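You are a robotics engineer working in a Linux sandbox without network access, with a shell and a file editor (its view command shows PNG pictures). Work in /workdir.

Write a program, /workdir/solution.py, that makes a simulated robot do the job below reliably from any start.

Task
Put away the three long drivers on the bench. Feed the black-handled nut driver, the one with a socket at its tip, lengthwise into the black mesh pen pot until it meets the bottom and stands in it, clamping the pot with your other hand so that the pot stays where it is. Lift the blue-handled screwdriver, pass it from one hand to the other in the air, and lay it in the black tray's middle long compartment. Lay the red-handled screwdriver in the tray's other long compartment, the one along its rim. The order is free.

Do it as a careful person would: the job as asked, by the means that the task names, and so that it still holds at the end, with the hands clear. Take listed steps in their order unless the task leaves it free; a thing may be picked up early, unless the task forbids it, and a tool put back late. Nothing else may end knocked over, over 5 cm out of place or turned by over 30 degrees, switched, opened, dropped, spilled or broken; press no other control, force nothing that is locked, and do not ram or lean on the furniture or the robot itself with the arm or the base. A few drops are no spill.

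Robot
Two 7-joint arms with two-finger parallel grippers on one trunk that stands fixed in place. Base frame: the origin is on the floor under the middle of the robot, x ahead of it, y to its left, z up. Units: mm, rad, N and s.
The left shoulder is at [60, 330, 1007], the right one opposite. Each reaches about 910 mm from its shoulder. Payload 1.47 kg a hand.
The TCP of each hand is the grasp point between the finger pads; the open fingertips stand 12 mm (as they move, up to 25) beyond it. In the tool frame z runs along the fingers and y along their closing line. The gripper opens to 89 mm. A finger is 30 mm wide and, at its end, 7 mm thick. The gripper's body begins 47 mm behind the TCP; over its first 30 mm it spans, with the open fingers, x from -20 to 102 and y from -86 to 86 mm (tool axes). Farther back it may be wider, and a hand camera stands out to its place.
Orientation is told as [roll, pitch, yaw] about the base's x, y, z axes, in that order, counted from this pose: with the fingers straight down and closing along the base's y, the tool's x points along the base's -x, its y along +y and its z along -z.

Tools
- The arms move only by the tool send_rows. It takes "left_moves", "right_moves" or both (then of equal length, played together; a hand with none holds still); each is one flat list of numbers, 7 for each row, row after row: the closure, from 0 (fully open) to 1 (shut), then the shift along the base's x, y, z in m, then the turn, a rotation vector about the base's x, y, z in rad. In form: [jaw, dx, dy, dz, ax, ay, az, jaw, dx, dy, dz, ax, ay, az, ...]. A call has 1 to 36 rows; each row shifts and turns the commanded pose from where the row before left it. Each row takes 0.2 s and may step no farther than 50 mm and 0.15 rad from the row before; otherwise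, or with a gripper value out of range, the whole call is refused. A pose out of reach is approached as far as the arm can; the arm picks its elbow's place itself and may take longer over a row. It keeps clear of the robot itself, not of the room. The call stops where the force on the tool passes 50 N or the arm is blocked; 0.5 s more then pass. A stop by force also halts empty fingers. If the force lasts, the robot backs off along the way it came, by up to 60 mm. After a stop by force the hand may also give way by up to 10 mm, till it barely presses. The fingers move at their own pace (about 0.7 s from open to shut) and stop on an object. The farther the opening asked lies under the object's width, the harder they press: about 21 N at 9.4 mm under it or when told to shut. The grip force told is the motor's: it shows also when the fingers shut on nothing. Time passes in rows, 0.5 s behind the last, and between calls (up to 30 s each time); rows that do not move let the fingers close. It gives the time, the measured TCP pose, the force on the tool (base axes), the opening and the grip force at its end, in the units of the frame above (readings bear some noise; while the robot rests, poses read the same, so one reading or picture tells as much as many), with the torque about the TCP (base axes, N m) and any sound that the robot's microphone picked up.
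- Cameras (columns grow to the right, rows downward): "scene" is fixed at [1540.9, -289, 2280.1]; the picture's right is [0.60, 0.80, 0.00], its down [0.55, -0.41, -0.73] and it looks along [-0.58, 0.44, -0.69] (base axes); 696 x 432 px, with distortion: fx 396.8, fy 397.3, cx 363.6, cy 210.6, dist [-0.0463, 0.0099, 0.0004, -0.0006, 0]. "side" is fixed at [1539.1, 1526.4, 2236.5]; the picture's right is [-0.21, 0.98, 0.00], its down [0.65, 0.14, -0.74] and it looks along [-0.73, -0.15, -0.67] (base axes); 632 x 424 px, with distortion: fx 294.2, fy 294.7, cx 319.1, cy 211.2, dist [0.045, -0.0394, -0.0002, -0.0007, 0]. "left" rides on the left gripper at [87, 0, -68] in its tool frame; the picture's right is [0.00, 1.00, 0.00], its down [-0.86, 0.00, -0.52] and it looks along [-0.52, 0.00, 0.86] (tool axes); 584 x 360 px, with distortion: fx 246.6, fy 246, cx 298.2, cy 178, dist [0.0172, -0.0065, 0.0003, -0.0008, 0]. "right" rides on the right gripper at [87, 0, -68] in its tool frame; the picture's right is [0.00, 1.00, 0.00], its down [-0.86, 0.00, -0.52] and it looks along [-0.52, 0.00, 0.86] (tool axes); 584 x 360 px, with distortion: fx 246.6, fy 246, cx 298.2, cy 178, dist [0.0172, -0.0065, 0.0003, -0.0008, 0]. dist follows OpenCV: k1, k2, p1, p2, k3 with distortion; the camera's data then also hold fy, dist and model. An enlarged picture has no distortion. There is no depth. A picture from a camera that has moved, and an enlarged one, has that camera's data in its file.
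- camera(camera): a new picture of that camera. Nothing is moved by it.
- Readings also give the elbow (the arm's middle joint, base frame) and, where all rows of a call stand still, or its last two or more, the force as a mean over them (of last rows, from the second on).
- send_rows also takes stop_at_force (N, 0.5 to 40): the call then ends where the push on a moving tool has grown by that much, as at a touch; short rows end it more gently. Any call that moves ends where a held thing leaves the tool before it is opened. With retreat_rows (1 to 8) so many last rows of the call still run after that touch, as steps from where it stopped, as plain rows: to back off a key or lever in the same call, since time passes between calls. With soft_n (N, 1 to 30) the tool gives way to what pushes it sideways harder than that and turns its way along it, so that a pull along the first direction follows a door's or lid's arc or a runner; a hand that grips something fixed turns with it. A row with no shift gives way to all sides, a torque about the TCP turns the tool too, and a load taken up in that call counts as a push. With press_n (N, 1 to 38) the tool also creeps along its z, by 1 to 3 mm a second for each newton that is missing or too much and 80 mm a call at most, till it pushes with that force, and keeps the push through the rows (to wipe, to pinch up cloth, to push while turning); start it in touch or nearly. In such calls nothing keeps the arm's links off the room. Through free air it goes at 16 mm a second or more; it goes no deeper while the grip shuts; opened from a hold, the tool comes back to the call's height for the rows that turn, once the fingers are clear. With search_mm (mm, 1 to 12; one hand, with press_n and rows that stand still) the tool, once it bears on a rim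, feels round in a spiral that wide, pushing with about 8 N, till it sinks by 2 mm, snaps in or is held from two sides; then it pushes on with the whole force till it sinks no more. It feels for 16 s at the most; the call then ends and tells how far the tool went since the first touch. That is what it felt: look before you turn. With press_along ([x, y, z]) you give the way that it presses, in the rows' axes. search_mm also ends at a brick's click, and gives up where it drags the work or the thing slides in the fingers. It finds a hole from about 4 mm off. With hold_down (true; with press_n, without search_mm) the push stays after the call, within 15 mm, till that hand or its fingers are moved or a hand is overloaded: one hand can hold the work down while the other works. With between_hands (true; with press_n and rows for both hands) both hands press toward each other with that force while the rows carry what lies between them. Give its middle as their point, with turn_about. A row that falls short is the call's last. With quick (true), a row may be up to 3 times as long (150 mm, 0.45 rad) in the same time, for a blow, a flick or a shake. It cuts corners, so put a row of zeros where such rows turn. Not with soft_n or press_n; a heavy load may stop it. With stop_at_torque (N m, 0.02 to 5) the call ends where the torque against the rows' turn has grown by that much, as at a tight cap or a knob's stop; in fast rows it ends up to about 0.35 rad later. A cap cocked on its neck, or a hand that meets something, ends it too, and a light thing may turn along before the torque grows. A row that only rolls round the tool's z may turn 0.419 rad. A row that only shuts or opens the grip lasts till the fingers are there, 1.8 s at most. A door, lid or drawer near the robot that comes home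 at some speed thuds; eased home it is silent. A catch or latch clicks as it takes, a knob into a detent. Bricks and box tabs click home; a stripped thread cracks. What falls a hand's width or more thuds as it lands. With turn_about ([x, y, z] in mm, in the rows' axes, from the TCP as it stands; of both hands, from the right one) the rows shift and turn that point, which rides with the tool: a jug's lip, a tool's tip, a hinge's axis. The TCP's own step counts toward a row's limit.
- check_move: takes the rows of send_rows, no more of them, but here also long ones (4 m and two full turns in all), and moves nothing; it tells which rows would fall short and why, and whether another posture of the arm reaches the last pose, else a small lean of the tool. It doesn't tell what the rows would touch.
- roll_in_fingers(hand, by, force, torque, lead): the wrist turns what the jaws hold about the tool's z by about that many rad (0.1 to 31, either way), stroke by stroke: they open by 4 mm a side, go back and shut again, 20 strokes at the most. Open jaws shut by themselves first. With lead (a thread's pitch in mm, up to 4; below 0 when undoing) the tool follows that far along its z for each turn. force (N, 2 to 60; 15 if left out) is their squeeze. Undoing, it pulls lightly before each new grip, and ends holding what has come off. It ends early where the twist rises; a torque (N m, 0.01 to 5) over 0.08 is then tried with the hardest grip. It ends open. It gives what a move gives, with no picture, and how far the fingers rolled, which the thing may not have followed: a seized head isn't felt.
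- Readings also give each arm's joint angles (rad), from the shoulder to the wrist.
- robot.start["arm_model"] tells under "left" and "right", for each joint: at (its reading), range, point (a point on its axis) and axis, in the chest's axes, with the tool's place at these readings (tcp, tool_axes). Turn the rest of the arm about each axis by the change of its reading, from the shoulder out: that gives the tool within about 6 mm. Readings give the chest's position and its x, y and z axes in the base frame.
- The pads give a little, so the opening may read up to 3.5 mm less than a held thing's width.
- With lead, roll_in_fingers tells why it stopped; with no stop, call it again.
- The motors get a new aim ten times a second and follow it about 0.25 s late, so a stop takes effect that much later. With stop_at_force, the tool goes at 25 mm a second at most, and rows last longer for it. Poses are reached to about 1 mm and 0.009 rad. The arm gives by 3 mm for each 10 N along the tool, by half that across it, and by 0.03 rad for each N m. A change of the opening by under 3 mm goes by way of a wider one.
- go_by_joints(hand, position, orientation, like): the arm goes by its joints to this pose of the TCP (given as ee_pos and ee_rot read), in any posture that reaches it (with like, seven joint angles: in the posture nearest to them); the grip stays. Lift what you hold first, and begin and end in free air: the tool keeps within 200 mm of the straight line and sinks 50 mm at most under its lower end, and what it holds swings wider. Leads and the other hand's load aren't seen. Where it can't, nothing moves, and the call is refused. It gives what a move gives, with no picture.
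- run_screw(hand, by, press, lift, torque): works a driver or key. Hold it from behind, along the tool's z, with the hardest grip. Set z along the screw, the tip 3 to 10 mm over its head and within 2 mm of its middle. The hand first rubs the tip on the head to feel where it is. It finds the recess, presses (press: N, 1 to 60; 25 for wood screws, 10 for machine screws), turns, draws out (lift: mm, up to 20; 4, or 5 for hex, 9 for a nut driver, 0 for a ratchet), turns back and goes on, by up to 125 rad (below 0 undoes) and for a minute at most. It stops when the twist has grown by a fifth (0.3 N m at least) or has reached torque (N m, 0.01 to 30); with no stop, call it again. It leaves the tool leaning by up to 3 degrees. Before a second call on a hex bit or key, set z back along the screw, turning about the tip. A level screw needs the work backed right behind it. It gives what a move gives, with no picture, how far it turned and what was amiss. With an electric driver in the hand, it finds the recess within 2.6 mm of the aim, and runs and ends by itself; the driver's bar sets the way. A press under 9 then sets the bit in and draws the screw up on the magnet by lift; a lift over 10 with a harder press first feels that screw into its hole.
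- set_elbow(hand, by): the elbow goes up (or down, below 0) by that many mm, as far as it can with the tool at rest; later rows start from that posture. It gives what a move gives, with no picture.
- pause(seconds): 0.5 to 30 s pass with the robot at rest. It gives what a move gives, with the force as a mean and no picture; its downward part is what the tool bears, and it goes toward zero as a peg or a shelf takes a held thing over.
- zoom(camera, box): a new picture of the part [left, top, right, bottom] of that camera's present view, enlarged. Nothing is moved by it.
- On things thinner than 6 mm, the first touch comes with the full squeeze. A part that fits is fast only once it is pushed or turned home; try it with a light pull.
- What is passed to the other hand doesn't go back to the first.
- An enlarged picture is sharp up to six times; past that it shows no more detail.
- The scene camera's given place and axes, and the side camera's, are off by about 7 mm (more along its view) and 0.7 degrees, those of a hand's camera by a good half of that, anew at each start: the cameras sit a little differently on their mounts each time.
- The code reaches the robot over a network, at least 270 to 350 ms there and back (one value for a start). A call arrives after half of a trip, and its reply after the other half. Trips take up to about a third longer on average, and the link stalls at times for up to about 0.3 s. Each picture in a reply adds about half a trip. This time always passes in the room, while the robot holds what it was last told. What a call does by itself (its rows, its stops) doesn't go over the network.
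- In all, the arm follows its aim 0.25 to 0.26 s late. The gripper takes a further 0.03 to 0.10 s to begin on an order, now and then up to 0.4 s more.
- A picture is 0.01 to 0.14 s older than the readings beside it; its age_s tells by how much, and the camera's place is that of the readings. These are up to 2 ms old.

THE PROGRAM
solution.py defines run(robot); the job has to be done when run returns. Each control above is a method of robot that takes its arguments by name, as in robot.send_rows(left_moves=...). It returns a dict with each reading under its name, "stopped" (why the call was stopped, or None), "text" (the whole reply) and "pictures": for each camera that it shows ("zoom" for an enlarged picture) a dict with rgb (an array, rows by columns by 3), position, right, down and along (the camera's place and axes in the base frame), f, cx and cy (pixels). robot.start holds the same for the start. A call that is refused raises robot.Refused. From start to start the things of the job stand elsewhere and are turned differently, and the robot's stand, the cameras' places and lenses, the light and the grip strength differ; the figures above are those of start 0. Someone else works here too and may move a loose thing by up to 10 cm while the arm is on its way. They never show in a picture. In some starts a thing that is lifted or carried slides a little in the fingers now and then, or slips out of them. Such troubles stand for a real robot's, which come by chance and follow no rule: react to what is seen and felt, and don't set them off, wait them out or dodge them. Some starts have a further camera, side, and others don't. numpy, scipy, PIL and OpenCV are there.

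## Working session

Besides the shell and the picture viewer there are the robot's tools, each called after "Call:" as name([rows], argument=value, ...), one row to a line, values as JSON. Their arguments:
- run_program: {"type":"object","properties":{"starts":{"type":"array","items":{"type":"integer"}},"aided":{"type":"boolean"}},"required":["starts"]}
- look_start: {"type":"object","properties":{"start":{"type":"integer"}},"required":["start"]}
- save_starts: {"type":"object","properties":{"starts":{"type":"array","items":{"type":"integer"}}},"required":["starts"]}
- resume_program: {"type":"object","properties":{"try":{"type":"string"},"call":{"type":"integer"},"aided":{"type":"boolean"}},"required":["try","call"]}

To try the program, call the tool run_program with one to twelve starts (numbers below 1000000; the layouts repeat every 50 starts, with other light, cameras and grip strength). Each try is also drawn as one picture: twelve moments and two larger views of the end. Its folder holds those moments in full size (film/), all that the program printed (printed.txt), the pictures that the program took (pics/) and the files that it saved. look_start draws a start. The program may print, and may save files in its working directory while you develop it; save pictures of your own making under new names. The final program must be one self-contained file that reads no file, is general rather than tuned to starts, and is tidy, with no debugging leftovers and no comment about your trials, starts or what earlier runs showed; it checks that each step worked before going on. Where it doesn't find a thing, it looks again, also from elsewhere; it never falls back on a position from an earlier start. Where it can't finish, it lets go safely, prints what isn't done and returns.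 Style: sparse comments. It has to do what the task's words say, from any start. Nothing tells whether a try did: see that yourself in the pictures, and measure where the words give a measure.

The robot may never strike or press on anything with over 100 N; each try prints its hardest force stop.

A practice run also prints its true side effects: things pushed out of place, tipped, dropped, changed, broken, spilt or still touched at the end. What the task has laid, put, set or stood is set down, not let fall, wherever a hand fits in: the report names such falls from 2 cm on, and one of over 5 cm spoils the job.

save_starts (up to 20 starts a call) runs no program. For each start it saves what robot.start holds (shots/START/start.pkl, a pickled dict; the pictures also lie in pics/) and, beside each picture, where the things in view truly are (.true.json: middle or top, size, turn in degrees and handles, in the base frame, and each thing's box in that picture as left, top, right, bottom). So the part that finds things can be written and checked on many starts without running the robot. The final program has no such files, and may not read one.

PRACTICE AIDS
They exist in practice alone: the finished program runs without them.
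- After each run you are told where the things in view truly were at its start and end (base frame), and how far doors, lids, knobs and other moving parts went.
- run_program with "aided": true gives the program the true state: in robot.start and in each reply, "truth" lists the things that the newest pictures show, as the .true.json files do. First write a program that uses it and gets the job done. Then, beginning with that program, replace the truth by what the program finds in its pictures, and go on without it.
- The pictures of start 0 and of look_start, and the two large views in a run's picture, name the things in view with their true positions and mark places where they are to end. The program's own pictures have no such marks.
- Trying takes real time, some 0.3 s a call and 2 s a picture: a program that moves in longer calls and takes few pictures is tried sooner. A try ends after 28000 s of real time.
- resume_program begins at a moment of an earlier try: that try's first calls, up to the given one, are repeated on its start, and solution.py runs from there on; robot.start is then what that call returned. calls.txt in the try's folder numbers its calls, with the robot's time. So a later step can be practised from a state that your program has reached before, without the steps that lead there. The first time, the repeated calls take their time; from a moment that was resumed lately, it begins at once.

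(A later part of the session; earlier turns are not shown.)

```bash
cd /workdir; ls; cat build.sh; wc -l src/*.py; cat src/z_dev.py; ls runs | tail -30
```

```text
__pycache__
b1.txt
ba.pkl
ba.py
ba2.py
base.py
body.txt
build.sh
cam.py
dev.py
e1.py
e10.py
e11.py
e12.py
e2.py
e3.py
e4.py
e5.py
e6.py
e7.py
e8.py
e9.py
fing.py
fing2.py
holds.pkl
holds.py
inpot.pkl
kin.py
lines.npy
meas.py
meas2.py
mont.py
pics
resume.py
ridges.pkl
runs
shots
solution.py
src
src_018
start0
sub.py
t_align.py
t_col.py
t_feed.py
t_find.py
t_hold.py
t_hold2.py
t_inpot.py
t_intray.py
t_land.py
t_lift.py
t_load.py
t_moves.py
t_mv.py
t_path.py
t_plan.py
t_plan2.py
t_prof.py
t_ridge.py
t_ridge2.py
t_shape.py
t_show.py
t_slip.py
t_tray.py
t_x.py
tab.py
tr.sh
v
x_collect.py
#!/bin/bash
cd /workdir
if [ "$1" = final ]; then cat src/[a-y]_*.py > solution.py; else cat src/*.py > solution.py; fi
python -m py_compile solution.py && wc -l solution.py
   95 src/a_head.py
  530 src/b_vision.py
  187 src/c_arms.py
  257 src/d_space.py
  533 src/e_job.py
   72 src/z_dev.py
 1674 total


# ---- DEV ONLY
import pickle as _pk, time as _t, traceback as _tb, functools as _ft
_LOG, _TXT = [], []
_DROPS, _CHANCE = 3, dict(lay=0.3, hand_over=0.08, feed=0.12)
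def _say(*a):
    _TXT.append(' '.join(str(x) for x in a))
np.set_printoptions(precision=2, suppress=True, linewidth=200)
class _Spy:
    def __init__(s, robot):
        s.robot, s.start, s.Refused, s.n = robot, robot.start, robot.Refused, 0
        _LOG.append(('start', {}, robot.start, None))
        s.dropped, s.rng = [], np.random.default_rng(int(robot.start['pictures']['left']['rgb'].sum()) + 1)
    def __getattr__(s, name):
        def call(**k):
            try: r = getattr(s.robot, name)(**k)
            except s.robot.Refused as e:
                s.n += 1; _LOG.append(('pad', {}, _JOB[0].rig.now, _LOG[-1][3])); _say(f'  {s.n} REFUSED', name, e); raise
            s.n += 1
            j = _JOB[0]
            if _DROPS and name in ('send_rows', 'go_by_joints') and j.loads and len(s.dropped) < _DROPS and _STACK[-1] in _CHANCE:
                (h, (d, x)), = j.loads.items()
                low = carried(Pose(r[h + '_ee_pos'], Rotation.from_euler('xyz', r[h + '_ee_rot']).as_matrix() @ FINGERS_DOWN), x)
                if r[h + '_grip_force'] > 5 and low[2] > 800 and r[OTHER[h] + '_width'] > 40 and s.rng.random() < _CHANCE[_STACK[-1]]:
                    s.robot.send_rows(**{h + '_moves': [0.4, 0, 0, 0, 0, 0, 0] * 3})
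                    r = s.robot.send_rows(**{h + '_moves': [1, 0, 0, 0, 0, 0, 0] * 5})
                    s.dropped.append(d); print('FORCED', _STACK[-1], np.round(low[:3]))
            _LOG.append((name, k, r, dict(loads={h: (d.name, x.copy()) for h, (d, x) in j.loads.items()}, places={t.name: x.copy() for t, x in j.places.items()}, where=list(_STACK), jaw=dict(j.rig.jaw), bench=j.bench, offs={h: c.offset.copy() for h, c in j.rig.cameras.items()})))
            if name in ('camera', 'zoom'): _say(f'  {s.n} camera', k['camera'])
            elif name == 'check_move': _say(f'  {s.n} check', r['text'][:300])
            else:
                h = k.get('hand') or ('left' if 'left_moves' in k else 'right')
                _say(f"  {s.n} {name[:4]} {h} t{r['time']:.0f}", np.round(r[h + '_ee_pos'], 1), 'w', r['left_width'], r['right_width'], 'F', r[h + '_contact_force'], 'g', r[h + '_grip_force'], 'q', np.round(r[h + '_joint angles'], 1), (r['stopped'] or '')[:90])
            return r
        return call
_JOB, _STACK = [None], []
def _short(x):
    if isinstance(x, Thing): return x.name
    if isinstance(x, (list, tuple)): return '[' + ','.join(_short(y) for y in x[:6]) + ']'
    if isinstance(x, (View, Pose)): return type(x).__name__
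    if isinstance(x, float): return f'{x:.2f}'
    return str(x)
def _trace(cls, name, enter=False):
    f = getattr(cls, name, None)
    if f is None: return
    @_ft.wraps(f)
    def g(self, *a, **k):
        tag = name + '(' + ','.join(_short(x) for x in a) + ')'
        if enter: _say('>', tag)
        _STACK.append(name); t0 = _t.process_time()
        try: r = f(self, *a, **k)
        except Failed as e:
            _say('!', tag, repr(e)); raise
        finally: _STACK.pop()
        extra = ''
        if name == 'check_load' and a[0] in self.loads: extra = self.loads[a[0]][1]
        if name in ('follow', 'identify'): extra = self.places.get(a[0])
        if not enter: _say('=', tag, '->', _short(r), extra, f'cpu{_t.process_time() - t0:.1f}')
        return r
    setattr(cls, name, g)
for _n in 'survey search stow pick hand_over lay stand clamp feed withdraw put_back inspect'.split(): _trace(Job, _n, True)
for _n in 'identify refresh follow check_load plan_pick plan_lay in_place'.split(): _trace(Job, _n)
def run(robot):
    spy = _Spy(robot)
    job = _JOB[0] = Job(spy)
    try: job.run()
    except Exception as e:
        _say(_tb.format_exc()); print('EXC', repr(e)[:200])
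    finally:
        open('trace.txt', 'w').write('\n'.join(_TXT) + '\n')
        _pk.dump(_LOG, open('log.pkl', 'wb'))
020_start40
020_start41
020_start42
020_start43
020_start44
020_start45
020_start46
020_start47
021_start48
021_start49
021_start50
021_start51
021_start53
021_start58
021_start59
021_start66
021_start79
021_start80
021_start82
021_start83
022_start101
022_start104
022_start107
022_start110
022_start113
022_start116
022_start119
022_start122
022_start125
022_start128
```

```bash
cd /workdir; cat src/e_job.py
```

```text
# ---------------------------------------------------------------- the job

def seen_from(pose, state):
    return np.r_[pose.local(state[:3]), state[3:] @ pose.R]


def carried(pose, state):
    return np.r_[pose.apply(state[:3]), pose.R @ state[3:]]


def in_fingers(station, depth, flip, lean=0.0):
    """A driver's state in the tool frame when it is gripped at this station."""
    axis = turn(Y, lean) @ X * flip
    return np.r_[depth * Z + (Driver.MIDDLE - station) * axis, axis]


def bringing(held, state, fingers):
    """The tool pose at which a held driver has this state, with the fingers pointing roughly that way."""
    R = pointing(state[3:], fingers) @ pointing(held[3:], Z).T
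    return Pose(state[:3] - R @ held[:3], R)


class Job(Workplace):
    BARREL, MIDWAY, NECK, SHAFT = 33.0, 55.0, 89.0, 124.0
    TIPS, TIP_GAP, DEPTH, SPARE = fingertip(30.0), 2.5, 13.5, 5.0
    LANES = {CROSS: Tray.RIM_LANE, FLAT: Tray.MIDDLE_LANE}

    def __init__(self, robot):
        super().__init__(robot)
        self.passed, self.set_down, self.origins, self.clamper = set(), set(), {}, None

    def choose(self, hand, works, standoffs, costs, tries=40):
        """The cheapest work pose within reach, as its index, the posture at its standoff and its cost."""
        order = np.argsort(costs)
        order = order[np.isfinite(costs[order])]
        for first in range(0, min(len(order), 4 * tries), tries):
            some = order[first:first + tries]
            q, cost = self.postures(hand, [standoffs[i] for i in some], [works[i] for i in some])
            best = (cost + costs[some]).argmin()
            if np.isfinite(cost[best]):
                return some[best], q[best], cost[best] + costs[some[best]]
        return None, None, np.inf

    def tightness(self, poses, spheres, without=(), hand=None, room=8.0, least=0.5):
        """A cost for coming close to things at these poses or just short of them."""
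        p, R = stacked(poses)
        gap = np.min([self.gaps(placed(spheres, p - back * R[:, :, 2], R), hand, without) for back in (0, 15, 45)], 0)
        return np.where(gap > least, 6 * (np.maximum(room - gap, 0) / room) ** 2, np.inf)

    # ---- holding a driver

    def check_load(self, hand, views):
        """Measures how the driver sits in the fingers; tells by how much its tip or handle has shifted."""
        (driver, held), tool = self.loads[hand], self.rig.tool(hand)
        pivot = 10 * Z
        guesses = np.array([carried(tool, np.r_[pivot + R @ (held[:3] - pivot) + [x, 0, z], R @ held[3:]])
                            for R in (turn(Y, lean) for lean in range(-40, 41, 5))
                            for x in range(-32, 33, 4) for z in range(-8, 13, 4)])
        prior = np.diag([0.02, 1.5, 0.5, 1, 100, 30]) @ np.kron(np.eye(2), tool.R.T)
        around = carried(tool, held * [1, 0, 1, 1, 0, 1])
        fits = [driver.best_fit(guesses, view, prior, 2.5, keep=3, around=around) for view in views]
        state = driver.refine(around, views, prior, around, 4.0)
        belief = max(driver.belief(state, view) for view in views)
        for other, other_belief in fits:
            if other_belief > belief + 0.1:
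                state, belief = other, other_belief
        if belief < 0.25:
            return 0.0
        if len(views) > 1:
            state = driver.refine(state, views, prior, around)
        self.loads[hand] = driver, driver.tidy(seen_from(tool, state) * [1, 0, 1, 1, 0, 1])
        ends = [0, driver.length]
        return np.linalg.norm(driver.point(self.loads[hand][1], ends) - driver.point(held, ends), axis=1).max()

    def let_go(self, hand, spare, away):
        driver, held = self.loads[hand]
        self.rig.grip(hand, self.rig.width(hand) + spare)
        self.places[driver] = carried(self.rig.tool(hand), held)
        del self.loads[hand]
        self.rig.line(hand, self.rig.tool(hand).shifted(away))

    # ---- picking

    def grasp(self, driver, way):
        """The tool pose for a way of gripping, and by how much the surface below keeps it from the full depth."""
        station, flip, lean, fingers, opening = way
        pose = bringing(in_fingers(station, self.DEPTH, flip, lean), self.places[driver], fingers)
        lowest = pose.p[2] + self.TIPS * pose.R[2, 2] - np.abs(pose.R[2, :2]) @ [15, opening / 2 + 6.5]
        short = max(0.0, self.floor_at(pose.p) + self.TIP_GAP - lowest) / max(-pose.R[2, 2], 0.1)
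        return pose.back(short), short

    def plan_pick(self, driver, hands, stations):
        axis, upright = self.places[driver][3:], driver.upright(self.places[driver])
        angles = list(product((1, -1), (0,), range(0, 360, 30)) if upright else
                      product((1, -1), (0, 12, -12, 24, -24), range(-21, 22, 7)))
        if driver is NUT:
            # Leaning that far, the hand's camera would later be in the way of the pot.
            angles = [(flip, lean, roll) for flip, lean, roll in angles if flip < 0 or lean < 20]
        flips, leans, rolls = np.transpose(angles)
        ways, poses, costs = [], [], []
        spares = {30: 0} if upright else {15: 0, 7: 0.7, 4: 3.5}
        for station, spare in product(stations, spares):
            opening = driver.girth(station) + spare
            group = [(station, flip, lean, turn(axis, roll) @ (X if upright else -Z), opening)
                     for flip, lean, roll in angles]
            grasps, short = zip(*(self.grasp(driver, way) for way in group))
            blind = (flips > 0) == (station > driver.MIDDLE)
            askew = 3 * stacked(grasps)[1][:, 2, 2] if upright else np.abs(leans) / 20 + np.abs(rolls) / 12
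            closing = np.concatenate([hand_spheres(opening - less) for less in np.linspace(0, spare, 3)])
            fits = np.less(short, 6.5) & (bottom(placed(closing, *stacked(grasps))) > self.bench - 6)
            ways += group
            poses += grasps
            costs += list(np.where(fits, stations[station] + spares[spare], np.inf) + askew + 1.4 * blind
                          + self.tightness(grasps, closing, [driver], least=-1.5))
        if not upright and np.isinf(costs).all():
            self.roll_free(driver)
            raise Lost(driver)
        plans = [(hand, *self.choose(hand, poses, [pose.back(130) for pose in poses], np.array(costs) + extra))
                 for hand, extra in hands.items()]
        hand, index, q, _ = min(plans, key=lambda plan: plan[3])
        if index is None:
            raise NoWay(f"the {driver.name} can't be gripped where it lies")
        return hand, ways[index], q

    def pick(self, driver, hands, stations):
        """Lifts a driver with one of the hands at one of the stations, each given with a cost."""
        for _ in range(4):
            hand, way, q = self.plan_pick(driver, hands, stations)
            self.park(OTHER[hand])
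            self.travel(hand, q)
            self.rig.grip(hand, way[-1])
            views = [self.rig.view(hand)]
            if max(self.follow(driver, views), 99 * self.refresh(views[-1], [driver])) > 10:
                continue
            self.rig.line(hand, self.grasp(driver, way)[0].back(50))
            views.append(self.rig.view(hand))
            if self.follow(driver, views) < 8 and not self.refresh(views[-1], [driver]):
                break
            self.rig.line(hand, self.rig.tool(hand).back(80))
        else:
            raise Failed(f"the {driver.name} does not lie still")
        pose = self.grasp(driver, way)[0]
        if self.rig.feel(hand, pose, 4, slow=6):
            if np.linalg.norm(self.rig.tool(hand).p - pose.p) > 6:
                raise Failed(f"the fingers met something over the {driver.name}")
            self.rig.line(hand, self.rig.tool(hand).back(self.TIP_GAP))
        if abs(self.rig.grip(hand, 0) - driver.girth(way[0])) > 6.5 or self.caught_tray(hand):
            self.rig.grip(hand, way[-1])
            raise Lost(driver)
        self.set_down.discard(driver)
        self.origins.setdefault(driver, self.places[driver])
        self.loads[hand] = driver, seen_from(self.rig.tool(hand), self.places.pop(driver))
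        self.lift(hand)
        self.check_load(hand, [self.rig.view(hand)])

    def caught_tray(self, hand):
        """Tells from the weight whether the fingers hold a wall of the tray too."""
        tool = self.rig.tool(hand)
        if TRAY not in self.places or TRAY.distance(self.places[TRAY], tool.p[None])[0] > 40:
            return False
        self.rig.line(hand, tool.shifted(9 * Z))
        heavy = self.rig.weight(hand) > 2.2
        if heavy:
            self.rig.line(hand, tool)
        return heavy

    def lift(self, hand):
        top = self.rig.tool(hand).p[2] + 130
        self.rig.line(hand, self.rig.tool(hand).shifted(50 * Z))
        if pose := self.away_from_edge(hand, top):
            self.rig.line(hand, pose)
        tool = self.rig.tool(hand)
        self.rig.line(hand, tool.shifted((top - tool.p[2]) * Z))

    def away_from_edge(self, hand, top):
        """A pose near by, if one is needed, from which a dropped load would not roll over the bench's front edge."""
        tool, arm = self.rig.tool(hand), self.rig.arms[hand]
        state = carried(tool, self.loads[hand][1])
        inward = min(self.places.get(TRAY, state)[0] - state[0], 130)
        if inward < 15 or Driver.upright(state):
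            return None
        yaw, camera = np.degrees(np.arctan2([state[4], tool.R[1, 0]], [state[3], tool.R[0, 0]]))
        swings = 0, -yaw % 180, -yaw % 180 - 180
        ways = np.array(list(product(swings, (inward, inward / 2, 0), (0, 60, -60), (0, 70))))
        costs = (np.abs(ways) @ [1 / 150, -1 / 40, 1 / 100, 1 / 70] + 1.5 * np.abs(np.sin(np.radians(yaw + ways[:, 0])))
                 - 0.3 * np.cos(np.radians(camera + ways[:, 0])))
        for swing, *shift in ways[np.argsort(costs)]:
            end = tool.turned(turn(Z, swing), state[:3]).shifted(shift)
            path = [Pose(tool.p + share * (end.p - tool.p), turn(Z, share * swing) @ tool.R)
                    for share in np.linspace(0, 1, 16)]
            gaps = self.gaps(placed(self.outfit(hand), *stacked(path)), hand)
            if gaps.min() > np.clip(gaps[0] - 1, 0, 12):
                q, strain = self.rig.joints(hand)[None], 0.0
                for pose in *path[5::5], end.shifted((top + 15 - end.p[2]) * Z):
                    q, more = arm.solve(*stacked([pose]), q, rounds=14)
                    strain = max(strain, more[0])
                if strain < 2:
                    return end if swing or any(shift) else None
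        return None

    def roll_free(self, driver):
        """Rolls a driver away from what it lies against, under the shut fingertips."""
        state = self.places[driver]
        hand, side = "left" if state[1] > 0 else "right", unit(np.cross(Z, state[3:]))
        body = driver.spheres(state)[:8]
        side = max((side, -side), key=lambda way: self.gaps(body + np.r_[6 * way, 0], without=[driver]))
        poses = [Pose(driver.point(state, s) + (driver.radius(s) + fingertip(0)) * Z + 2 * side, pointing(-Z, way))
                 for s in (20, 40, 60) for way in (side, -side)]
        costs = self.tightness(poses, hand_spheres(0), [driver], least=-1.5)
        index, q, _ = self.choose(hand, poses, [pose.back(130) for pose in poses], costs)
        if index is None:
            raise NoWay(f"the {driver.name} is hemmed in")
        self.park(OTHER[hand])
        self.travel(hand, q)
        self.rig.grip(hand, 0)
        self.rig.line(hand, poses[index].back(25))
        if self.rig.feel(hand, poses[index].back(-6), 2, slow=14):
            self.rig.rows(hand, np.tile(np.r_[1.5 * side, 0, 0, 0], (15, 1)), press_n=3)
        self.rig.line(hand, self.rig.tool(hand).back(130))

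    # ---- passing

    def taking(self, giver, flip=None):
        """How the other hand can grip the free part of the handle: its pose in the giver's tool frame."""
        driver, held = self.loads[giver]
        mine, options = self.outfit(giver)[:-len(driver.spheres(held))], []
        for station in np.arange(19.0, 96.0, 2.0):
            way = flip or (1 if station < driver.MIDDLE else -1)
            pose = bringing(in_fingers(station, self.DEPTH + 1, way), held, -Z)
            theirs = placed(hand_spheres(34), pose.p, pose.R)
            gap = (cdist(mine[:, :3], theirs[:, :3]) - mine[:, 3:] - theirs[:, 3]).min()
            off = min(abs(station - self.BARREL), abs(station - self.NECK))
            options.append((off + 4 * max(0, 12 - gap), pose))
        return min(options, key=lambda option: option[0])[1]

    def plan_pass(self, giver):
        taker, held, take = OTHER[giver], self.loads[giver][1], self.taking(giver)
        gives, costs = [], []
        for x, y, z, swing, roll in product((-20, 30, 70), range(-100, 251, 70), (170, 220), (-25, 0, 25),
                                            range(0, 360, 90)):
            middle, fingers = np.array([self.places[TRAY][0] + x, y, self.bench + z]), turn(Z, swing) @ Y * -SIDE[giver]
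            over_pot = ramp(np.linalg.norm((middle - self.places[POT])[:2]), 220, 100) if POT in self.places else 0
            gives.append(bringing(held, np.r_[middle, turn(fingers, roll) @ Z], fingers))
            costs.append(z / 100 + abs(swing) / 80 + abs(x) / 150 + abs(y) / 400 + (roll % 180 == 0) + over_pot)
        takes = [Pose(give.apply(take.p), give.R @ take.R) for give in gives]
        for hand, poses in ((giver, gives), (taker, takes)):
            costs = costs + self.tightness(poses, self.outfit(hand, 60), room=50)
        some = np.argsort(costs)[:120]
        gives, takes = ([poses[i] for i in some] for poses in (gives, takes))
        q_give, cost_give = self.postures(giver, gives, [pose.back(110) for pose in gives])
        q_take, cost_take = self.postures(taker, [pose.back(120) for pose in takes], takes)
        total = costs[some] + cost_give + cost_take
        if not np.isfinite(total.min()):
            raise Failed("the hands can't meet")
        return q_give[total.argmin()], q_take[total.argmin()]

    def hand_over(self, giver):
        taker, driver = OTHER[giver], self.loads[giver][0]
        self.rig.grip(taker, 60)
        for hand, q in zip((giver, taker), self.plan_pass(giver)):
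            self.travel(hand, q)
        for _ in range(3):
            self.check_load(giver, [self.rig.view(giver), self.rig.view(taker)])
            tool = self.rig.tool(giver)
            flip = np.sign(self.rig.tool(taker).R[:, 0] @ tool.R @ self.loads[giver][1][3:])
            take = self.taking(giver, flip)
            pose = Pose(tool.apply(take.p), tool.R @ take.R)
            if np.linalg.norm(self.rig.tool(taker).p - pose.back(50).p) < 6:
                break
            self.rig.line(taker, pose.back(50))
        touched = self.rig.feel(taker, pose, 4)
        if touched or not 18 < self.rig.grip(taker, 0) < 37:
            self.rig.grip(taker, 60)
            self.rig.line(taker, pose.back(120))
            raise Failed(f"the {taker} hand did not get hold of the {driver.name}")
        state = carried(self.rig.tool(giver), self.loads.pop(giver)[1])
        self.loads[taker] = driver, seen_from(self.rig.tool(taker), state)
        self.rig.grip(giver, 60)
        self.passed.add(driver)
        self.rig.line(giver, self.rig.tool(giver).back(110))
        self.park(giver)
        self.check_load(taker, [self.rig.view(taker)])

    # ---- laying in the tray

    def laying(self, hand, way):
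        (driver, held), (flip, along, aside, roll) = self.loads[hand], way
        foot = np.array([along + flip * (driver.MIDDLE - driver.length / 2), self.LANES[driver] + aside, TRAY.FLOOR])
        state = carried(TRAY.pose(self.places[TRAY]), driver.lying(foot, flip * X))
        return bringing(held, state, turn(state[3:], roll) @ -Z)

    def plan_lay(self, hand, flips=(1, -1)):
        ways = list(product(flips, (0, 9, -9, 18, -18), (0, 2, -2), (0, 4, -4, 8, -8)))
        poses = [self.laying(hand, way) for way in ways]
        opened = self.outfit(hand, self.rig.width(hand) + self.SPARE)
        costs = np.abs(ways) @ [0, 0.07, 0.1, 0.1] + self.tightness(poses, opened, least=-2.5)
        index, q, _ = self.choose(hand, poses, [pose.shifted(130 * Z) for pose in poses], costs)
        if index is None:
            raise Failed("there is no room for the hand in the tray")
        return ways[index], q

    def check_over_tray(self, hand, close=False):
        view = self.rig.view(hand)
        state = TRAY.align(self.places[TRAY], view)
        if state is not None:
            self.places[TRAY] = state
        elif close and TRAY not in self.hints:
            raise Lost(TRAY)
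        return self.check_load(hand, [view])

    def lay(self, hand):
        driver = self.loads[hand][0]
        self.park(OTHER[hand])
        for _ in range(4):
            way, q = self.plan_lay(hand)
            self.travel(hand, q)
            if self.check_over_tray(hand) > 25:
                continue
            way = self.plan_lay(hand, way[:1])[0]
            self.rig.line(hand, self.laying(hand, way).shifted(50 * Z))
            if self.check_over_tray(hand, close=True) < 12:
                break
            self.rig.line(hand, self.rig.tool(hand).shifted(80 * Z))
        else:
            raise Failed(f"the {driver.name} does not sit still in the fingers")
        pose = self.laying(hand, way)
        self.rig.line(hand, pose.shifted(45 * Z))
        if not self.rig.feel(hand, pose.shifted(-14 * Z), 3, slow=22) or self.rig.tool(hand).p[2] - pose.p[2] > 11:
            raise Failed(f"the {driver.name} did not come to rest on the tray's floor")
        self.set_down.add(driver)
        self.let_go(hand, self.SPARE, -130 * self.rig.tool(hand).R[:, 2])
        self.rig.grip(hand, FULL_OPEN)

    def in_lane(self, driver):
        if driver not in self.places or TRAY not in self.places:
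            return False
        ends = TRAY.pose(self.places[TRAY]).local(driver.point(self.places[driver], [0, driver.MIDDLE, driver.length]))
        return bool((np.abs(ends - [0, self.LANES[driver], 16]) < [[146, 30, 17], [146, 30, 12], [146, 44, 17]]).all())

    def tray_hand(self):
        return "left" if self.places.get(TRAY, -Y)[1] > 0 else "right"

    def stow(self, driver):
        near = self.tray_hand()
        far, to_pass = OTHER[near], {self.NECK: 0, self.BARREL: 1, self.SHAFT: 7}
        if driver is FLAT and driver not in self.passed and not self.holder(driver):
            self.pick(driver, {far: 0}, to_pass)
        elif not self.holder(driver):
            try:
                self.pick(driver, {near: 0}, {self.NECK: 0, self.BARREL: 1, self.MIDWAY: 2, self.SHAFT: 5})
            except NoWay:
                self.pick(driver, {far: 0}, {**to_pass, self.NECK: 2})
        if self.holder(driver) == far:
            self.hand_over(far)
        self.lay(near)

    # ---- the pen pot

    def clamping(self, way):
        swing, pitch = way
        fingers = heading(np.radians(swing)) * np.cos(np.radians(pitch)) - Z * np.sin(np.radians(pitch))
        return Pose(self.places[POT] + 82 * Z - 5 * fingers, pointing(fingers, Z))

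    def clamp(self, hand):
        self.rig.grip(hand, FULL_OPEN)
        for _ in range(4):
            ways = [(-SIDE[hand] * swing, pitch) for swing in range(15, 136, 15) for pitch in (15, 20, 25)]
            poses = [self.clamping(way) for way in ways]
            costs = (np.abs(np.abs(ways) - [75, 15]) @ [0.015, 0.06]
                     + self.tightness(poses, self.outfit(hand), [POT], hand, room=20))
            index, q, _ = self.choose(hand, poses, [pose.back(120).shifted(50 * Z) for pose in poses], costs)
            if index is None:
                raise Failed("the pen pot can't be clamped where it stands")
            self.travel(hand, q)
            views = [self.rig.view(hand)]
            if self.follow(POT, views) > 12:
                continue
            self.rig.line(hand, self.clamping(ways[index]).back(65))
            views.append(self.rig.view(hand))
            if self.follow(POT, views) < 8:
                break
            self.rig.line(hand, self.rig.tool(hand).back(55).shifted(50 * Z))
        else:
            raise Failed("the pen pot does not stand still")
        self.clamper = hand
        touched = self.rig.feel(hand, self.clamping(ways[index]), 4)
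        if touched or abs(self.rig.grip(hand, 60) - 2 * POT.RADIUS) > 6:
            raise Failed("the fingers did not close on the pen pot")

    def feeding(self, hand, swing, lean=0.0):
        """The tool pose at which the nut driver stands in the pot: upright, or leaning on the rim by the hand."""
        fingers = heading(np.radians(swing))
        up = turn(np.cross(fingers, Z), lean) @ Z
        offset = POT.INNER - 1.5 - POT.HEIGHT * np.tan(np.radians(lean)) if lean else 10.0
        middle = self.places[POT] - offset * fingers + POT.FLOOR * Z + (NUT.length - NUT.MIDDLE) * up
        return bringing(self.loads[hand][1], np.r_[middle, -up], fingers)

    def feed(self, hand):
        swings = np.arange(0, 181, 10) * -SIDE[hand]
        poses = [self.feeding(hand, swing) for swing in swings]
        costs = (np.abs(np.abs(swings) - 80) / 60 + self.tightness(poses, self.outfit(hand), [POT], hand, room=25)
                 + self.tightness(poses, hand_spheres(self.rig.width(hand))))
        index, q, _ = self.choose(hand, poses, [pose.shifted((POT.HEIGHT + 30) * Z).back(140) for pose in poses], costs)
        if index is None:
            raise Failed("the nut driver can't be brought over the pen pot")
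        swing = swings[index]
        self.travel(hand, q)
        for height in (30, 15):
            self.check_load(hand, [self.rig.view(hand)])
            self.rig.line(hand, self.feeding(hand, swing).shifted((POT.HEIGHT + height) * Z))
        pose = self.feeding(hand, swing)
        touched = self.rig.feel(hand, pose.shifted(-10 * Z), 3, slow=17)
        high = self.rig.tool(hand).p[2] - pose.p[2]
        if not touched or high > 30:
            raise Failed("the nut driver did not meet the bottom of the pen pot")
        self.rig.feel(hand, self.feeding(hand, swing, 6.0).shifted((high + 0.7) * Z), 4, slow=15)
        self.set_down.add(NUT)
        self.let_go(hand, 36, 30 * Z - 140 * heading(np.radians(swing)))

    def unclamp(self):
        hand, self.clamper = self.clamper, None
        self.rig.grip(hand, FULL_OPEN)
        self.rig.line(hand, self.rig.tool(hand).back(100))

    def in_pot(self):
        if NUT not in self.places or POT not in self.places:
            return False
        tip = NUT.point(self.places[NUT], NUT.length) - self.places[POT]
        return bool(np.hypot(*tip[:2]) < POT.INNER + 15 and tip[2] < 22 and NUT.upright(self.places[NUT]))

    def stand(self):
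        if not self.holder(NUT):
            near = self.tray_hand()
            self.pick(NUT, {OTHER[near]: 0, near: 3}, {self.BARREL: 0, self.MIDWAY: 1, self.NECK: 3, self.SHAFT: 8})
        hand = self.holder(NUT)
        if SIDE[hand] * (self.rig.tool(hand).p[1] - self.places[POT][1]) < 140:
            self.park(hand)
        self.clamp(OTHER[hand])
        self.feed(hand)
        self.unclamp()
        self.park(hand)

    # ---- checking

    def inspect(self, home, driver):
        """Looks at the tray or the pot and at the driver that should be in it."""
        hand = "left" if self.places[home][1] > 150 else "right"
        self.park(OTHER[hand])
        self.rig.grip(hand, FULL_OPEN)
        if home is POT:
            sights = [turn(Z, swing) @ [0, -0.7 * SIDE[hand], -1] for swing in (-40, 40, 0)]
            view = self.look_at(hand, self.places[POT] + 130 * Z, 280, sights)
        else:
            view = self.look_at(hand, self.places[TRAY][:3], 380)
        self.follow(home, [view])
        self.follow(driver, [view], 0.3)

    def in_place(self, driver):
        return driver in self.set_down and (self.in_pot() if driver is NUT else self.in_lane(driver))

    # ---- when something goes wrong

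    def withdraw(self):
        """Brings both hands out from between the things."""
        for hand in sorted(HANDS, key=lambda h: (h in self.loads) + 2 * (h == self.clamper)):
            short = -self.headroom(hand, self.rig.joints(hand)[None])[0]
            with suppress(Failed):
                if hand == self.clamper:
                    self.unclamp()
                elif hand in self.loads and short > 5:
                    self.rig.line(hand, self.rig.tool(hand).shifted(140 * Z))
                elif short > 5:
                    self.rig.line(hand, self.rig.tool(hand).back(90).shifted(20 * Z))

    def put_back(self, hand):
        """Lays a held driver where it was first picked up."""
        driver, held = self.loads[hand]
        origin = self.origins[driver]
        pose = bringing(held, origin, -Z)
        if pose.R[2, 2] > -0.8:
            pose = Pose(origin[:3], pointing(-Z, origin[3:]))
        pose = pose.shifted((self.bench - bottom(placed(self.outfit(hand), pose.p, pose.R))) * Z)
        self.park(OTHER[hand])
        self.go_to_one(hand, [pose.shifted(110 * Z)])
        self.rig.feel(hand, pose.shifted(-15 * Z), 3, slow=24)
        self.let_go(hand, 14, 130 * Z)

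    def put_away(self, driver):
        """Brings a driver to its place and looks that it is there; tells whether it is."""
        home, patience, stuck = POT if driver is NUT else TRAY, 12, 0
        while patience > 0:
            try:
                self.locate(home, driver)
                if stuck >= 2 and self.holder(driver):
                    self.put_back(self.holder(driver))
                    stuck = 0
                if not self.in_place(driver):
                    self.stand() if driver is NUT else self.stow(driver)
                self.inspect(home, driver)
                if not self.in_place(driver):
                    raise Failed(f"the {driver.name} is not in its place")
                return True
            except Failed as failure:
                print(f"Setback: {failure}.")
                self.withdraw()
                patience -= failure.cost
                stuck = (stuck + 1) * bool(self.holder(driver))
                if isinstance(failure, Lost):
                    self.doubt(failure.thing)
                elif not isinstance(failure, Slipped):
                    for thing in [home] if self.holder(driver) else set(DRIVERS) - self.set_down:
                        self.doubt(thing)
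        if self.holder(driver):
            with suppress(Failed):
                self.put_back(self.holder(driver))
        return False

    def run(self):
        self.survey()
        # The second round takes up what is left and checks that nothing was disturbed later.
        for _ in range(2):
            left_out = [driver for driver in (CROSS, FLAT, NUT) if not self.put_away(driver)]
        for hand in HANDS:
            with suppress(Failed):
                self.park(hand)
        for driver in left_out:
            print(f"Not done: the {driver.name} has not been set down in its place.")


def run(robot):
    Job(robot).run()
```

```bash
cd /workdir; cat src/d_space.py
```

```text
# ---------------------------------------------------------------- the workplace

class Workplace:
    """Knows where things are, finds them again and brings the hands past them."""
    SURE, LIKELY = 0.66, 0.42
    OVER_BENCH, PAST_THINGS = 75.0, 35.0
    LOOKOUTS = ((490, 230), (490, -230), (450, 0), (420, 500), (680, 250), (680, -150), (400, -480), (300, 150))

    def __init__(self, robot):
        self.rig = Rig(robot, self.watch_loads)
        self.bench = BENCH_GUESS
        self.places, self.hints, self.loads, self.doubted = {}, {}, {}, set()

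    def holder(self, thing):
        return next((hand for hand, load in self.loads.items() if load[0] is thing), None)

    def watch_loads(self):
        for hand, (driver, _) in list(self.loads.items()):
            if self.rig.width(hand) < 1.2:
                del self.loads[hand]
                self.hints[driver] = self.rig.tool(hand).p[:2]
                raise Slipped(f"the {driver.name} has slipped out of the {hand} hand")

    # ---- distances

    def outfit(self, hand, width=None):
        """The spheres that ride on a tool."""
        spheres = hand_spheres(self.rig.width(hand) if width is None else width)
        if hand in self.loads:
            driver, state = self.loads[hand]
            spheres = np.r_[spheres, driver.spheres(state)]
        return spheres

    def gaps(self, spheres, hand=None, without=()):
        """For each set of spheres, its distance from the things and, for a hand, from the other arm."""
        points, radius = spheres[..., :3].reshape(-1, 3), spheres[..., 3]
        nearest, balls = np.full(len(points), 1e3), []
        for thing, state in self.places.items():
            if thing in without:
                continue
            if thing in DRIVERS:
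                balls.append(thing.spheres(state))
            else:
                nearest = np.minimum(nearest, thing.distance(state, points))
        if hand:
            other = OTHER[hand]
            balls.append(self.rig.arms[other].spheres(self.rig.joints(other)[None], self.outfit(other))[0])
        for group in balls:
            nearest = np.minimum(nearest, (cdist(points, group[:, :3]) - group[:, 3]).min(1))
        return (nearest.reshape(radius.shape) - radius).min(-1)

    def headroom(self, hand, q):
        """By how much postures keep the distances that are wanted on the way."""
        spheres = self.rig.arms[hand].spheres(q, self.outfit(hand))
        return np.minimum(self.gaps(spheres, hand) - self.PAST_THINGS, bottom(spheres) - self.bench - self.OVER_BENCH)

    # ---- postures and ways

    def postures(self, hand, poses, *further):
        """The best posture for each pose and its cost, if the arm can go on from it through the further poses."""
        arm, here = self.rig.arms[hand], self.rig.joints(hand)
        count, seeds = len(poses), len(arm.SEEDS)
        p, R = (np.repeat(a, seeds, 0) for a in stacked(poses))
        q, cost = arm.solve(p, R, np.tile(arm.SEEDS, (count, 1)))
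        cost += 0.08 * np.abs(q - here).sum(1)
        best = cost.reshape(count, seeds).argmin(1) + seeds * np.arange(count)
        first, cost = q[best], cost[best]
        q = first
        for poses in further:
            q, more = arm.solve(*stacked(poses), q, rounds=14)
            links = arm.spheres(q, np.zeros((0, 4)))
            cost = cost + more + np.where((self.gaps(links) > 10) & (bottom(links) > self.bench + 35), 0, np.inf)
        return first, cost

    def travel(self, hand, goal):
        """Takes the arm to a posture, over things if the direct way is not clear."""
        arm, start = self.rig.arms[hand], self.rig.joints(hand)
        if np.abs(goal - start).max() < 0.02:
            return
        wanted = min(0.0, self.headroom(hand, np.array([start, goal])).min()) - 6
        shares = np.linspace(0, 1, 24)[:, None]
        marks = np.array([start, (start + goal) / 2, goal])
        tcp, tool = arm.forward(marks)[:2]
        routes = [[goal]]
        for rise, side in product((70, 140, 220, 300), (0, 120)):
            raised, cost = arm.solve(tcp + [0, side * SIDE[hand], rise], tool, marks, rounds=20)
            routes += [[*raised[use], goal] for use in ([1], [0], [2], [0, 2], [0, 1, 2])
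                       if np.isfinite(cost[use]).all()]
        for route in routes:
            path = np.concatenate([a + shares * (b - a) for a, b in zip([start] + route, route)])
            if self.headroom(hand, path).min() > wanted:
                for q in route:
                    self.rig.swing(hand, q)
                return
        raise Failed(f"there is no clear way for the {hand} arm")

    def go_to_one(self, hand, poses, costs=0.0):
        q, cost = self.postures(hand, poses)
        cost = cost + costs + np.where(self.headroom(hand, q) > -10, 0, np.inf)
        if not np.isfinite(cost.min()):
            raise Failed(f"the {hand} hand can't get there")
        self.travel(hand, q[cost.argmin()])

    def park(self, hand):
        """Takes a hand out of the other's way; one with a load stays low over the bench."""
        spot = [560, 400, 170] if hand in self.loads else [380, 520, 300]
        spot = np.multiply(spot, [1, SIDE[hand], 1]) + self.bench * Z
        if np.linalg.norm(self.rig.tool(hand).p - spot) > 20:
            sides = (X, Y, -X, -Y) if hand in self.loads else (X,)
            self.go_to_one(hand, [Pose(spot, pointing(-Z, side)) for side in sides])

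    def look_at(self, hand, point, distance=430.0, sights=(-Z,)):
        """Takes a picture of a point, with the camera looking along one of the sights."""
        mount, poses, costs = HandCamera.MOUNT, [], []
        for (rank, sight), side, farther in product(enumerate(sights), range(0, 360, 45), (1.0, 1.2)):
            R = pointing(sight, turn(Z, side) @ X) @ turn(Y, 17)
            poses.append(Pose(point - distance * farther * unit(sight) - R @ mount.p, R))
            costs.append(rank + farther + abs(np.sin(np.radians(side))))
        self.go_to_one(hand, poses, np.array(costs))
        return self.rig.view(hand, calibrate=True)

    # ---- finding things

    def floor_at(self, point):
        in_tray = TRAY in self.places and (np.abs(TRAY.pose(self.places[TRAY]).local(point)[:2]) < TRAY.HALF).all()
        return self.bench + TRAY.FLOOR * in_tray

    def fit(self, thing, state, views):
        """Refines a state and tells how well each view agrees. A driver is at rest on the floor, if that fits."""
        if thing in DRIVERS:
            free = thing.refine(state, views, thing.LOOSE, start=7.0)
            floor = self.floor_at(free[:3])
            fits = [free] * int(bottom(thing.spheres(free)) > floor - 6) + [thing.settle(free, views, floor)]
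        else:
            fits = [thing.refine(np.r_[state[:2], self.bench, state[3:]], views, thing.PRIOR, start=7.0)]
        beliefs = np.array([[thing.belief(fit, view) for view in views] for fit in fits])
        best = -1 if beliefs[-1].mean() > beliefs[0].mean() - 0.08 else 0
        return fits[best], beliefs[best]

    def showing(self, thing, state, views):
        """The views that show a thing near this state."""
        return [view for view in views
                if thing.belief(thing.refine(state, [view], thing.PRIOR, start=9.0), view) > self.LIKELY]

    def candidates(self, thing, view, near=None):
        """Where a view may show a thing, the likelier ways of resting first."""
        if thing not in DRIVERS:
            yield thing.find(view, self.bench, near)
            return
        yield thing.find(view, self.bench if near is None else self.floor_at(near[:3]), near)
        if near is None or near[2] > self.bench + 60:
            if POT in self.places:
                yield thing.find_in_pot(view, self.places[POT])
            if thing is NUT:
                yield thing.find_upright(view, self.bench)
        for rise, sag in ((30, 0), (14, 14), (14, -10)):
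            yield thing.find(view, self.bench + rise, near, sag)

    def mistaken(self, thing, state, view):
        """Whether what looks like the nut driver is the dark grip of another driver."""
        sight = unit(state[:3] - view.eye)
        return thing is NUT and any(np.linalg.norm(np.cross(self.places[other][:3] - view.eye, sight)) < 20
                                    and other.belief(self.places[other], view) > 0.3
                                    for other in self.places.keys() & {FLAT, CROSS})

    def identify(self, thing, views, ways=1):
        """Notes the place on which the views agree best, if they agree well enough."""
        best, score = None, 0.0
        for view in views[::-1]:
            for state, belief in islice(self.candidates(thing, view), ways):
                if belief < 0.3 or self.mistaken(thing, state, view):
                    continue
                others = self.showing(thing, state, [v for v in views if v is not view])
                state, beliefs = self.fit(thing, state, others + [view])
                total = max(beliefs.max() * 1.4, beliefs[beliefs > self.LIKELY].sum())
                if total > score:
                    best, score = state, total
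                if score > 1.5:
                    break
            if score > 1.5:
                break
        if score > 1.0:
            self.places[thing] = best
        return score > 1.0

    def doubt(self, thing):
        """Has a thing looked for again; until then the hands keep clear of its old place."""
        if thing in self.places:
            self.hints[thing] = self.places[thing][:2]
            self.doubted.add(thing)

    def search(self, thing):
        """Looks round the bench, nearest to where it was last, until the thing is found."""
        spots, views = np.array(self.LOOKOUTS, float), []
        if thing in self.hints:
            spots = np.r_[spots, np.clip(self.hints[thing], [350, -500], [650, 500]) + [[0, 0], [60, 90]]]
            spots = spots[np.argsort(np.linalg.norm(spots - self.hints[thing], axis=1))]
        for spot in spots:
            hand = min(HANDS, key=lambda h: 1000 * (h in self.loads) - SIDE[h] * np.clip(spot[1], -400, 400))
            try:
                self.park(OTHER[hand])
                self.rig.grip(hand, 0 if hand in self.loads else FULL_OPEN)
                views.append(self.look_at(hand, np.r_[spot, self.bench]))
            except Failed:
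                continue
            self.refresh(views[-1])
            if self.identify(thing, views[-2:], ways=1 if len(views) < 2 else None):
                return
        self.places.pop(thing, None)

    def locate(self, *needed):
        for thing in dict.fromkeys((*needed, *self.doubted)):
            if not self.holder(thing) and (thing in self.doubted or thing not in self.places):
                self.doubted.discard(thing)
                self.search(thing)
                if thing in needed and thing not in self.places:
                    raise NoWay(f"the {thing.name} was not found")

    def follow(self, thing, views, least=LIKELY):
        """Brings a thing's place up to date from the last view; tells how far off it was."""
        old = self.places[thing]
        state, (belief,) = self.fit(thing, old, views[-1:])
        for other, other_belief in self.candidates(thing, views[-1], old) if belief < self.SURE else ():
            if other_belief > belief + 0.1 and not self.mistaken(thing, other, views[-1]):
                state, (belief,) = self.fit(thing, other, views[-1:])
            if belief >= self.SURE:
                break
        if belief < least:
            raise Lost(thing)
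        if len(views) > 1 and thing.apart(state, old) < 8:
            state = self.fit(thing, state, views)[0]
        self.places[thing] = state
        return thing.apart(state, old)

    def refresh(self, view, without=()):
        """Looks after the things that this view should show; tells whether one has moved."""
        moved = False
        for thing, state in list(self.places.items()):
            if thing not in without and thing.in_view(state, view) and thing.belief(state, view) < 0.3:
                with suppress(Lost):
                    moved |= self.follow(thing, [view], self.SURE) > 8
        return moved

    def survey(self):
        start = self.rig.robot.start["pictures"]
        views = [self.rig.view(hand, start.get(hand), calibrate=True) for hand in HANDS]
        for hand, (x, y) in zip(HANDS, self.LOOKOUTS):
            with suppress(Failed):
                views.append(self.look_at(hand, np.array([x, y, self.bench])))
        for thing in (TRAY, POT, *DRIVERS):
            self.identify(thing, views)
        heights = [thing.refine(state, showing, thing.LOOSE)[2] - thing.height for thing, state in self.places.items()
                   if len(showing := self.showing(thing, state, views)) > 1]
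        if len(heights) > 2:
            self.bench = float(np.median(heights))
```

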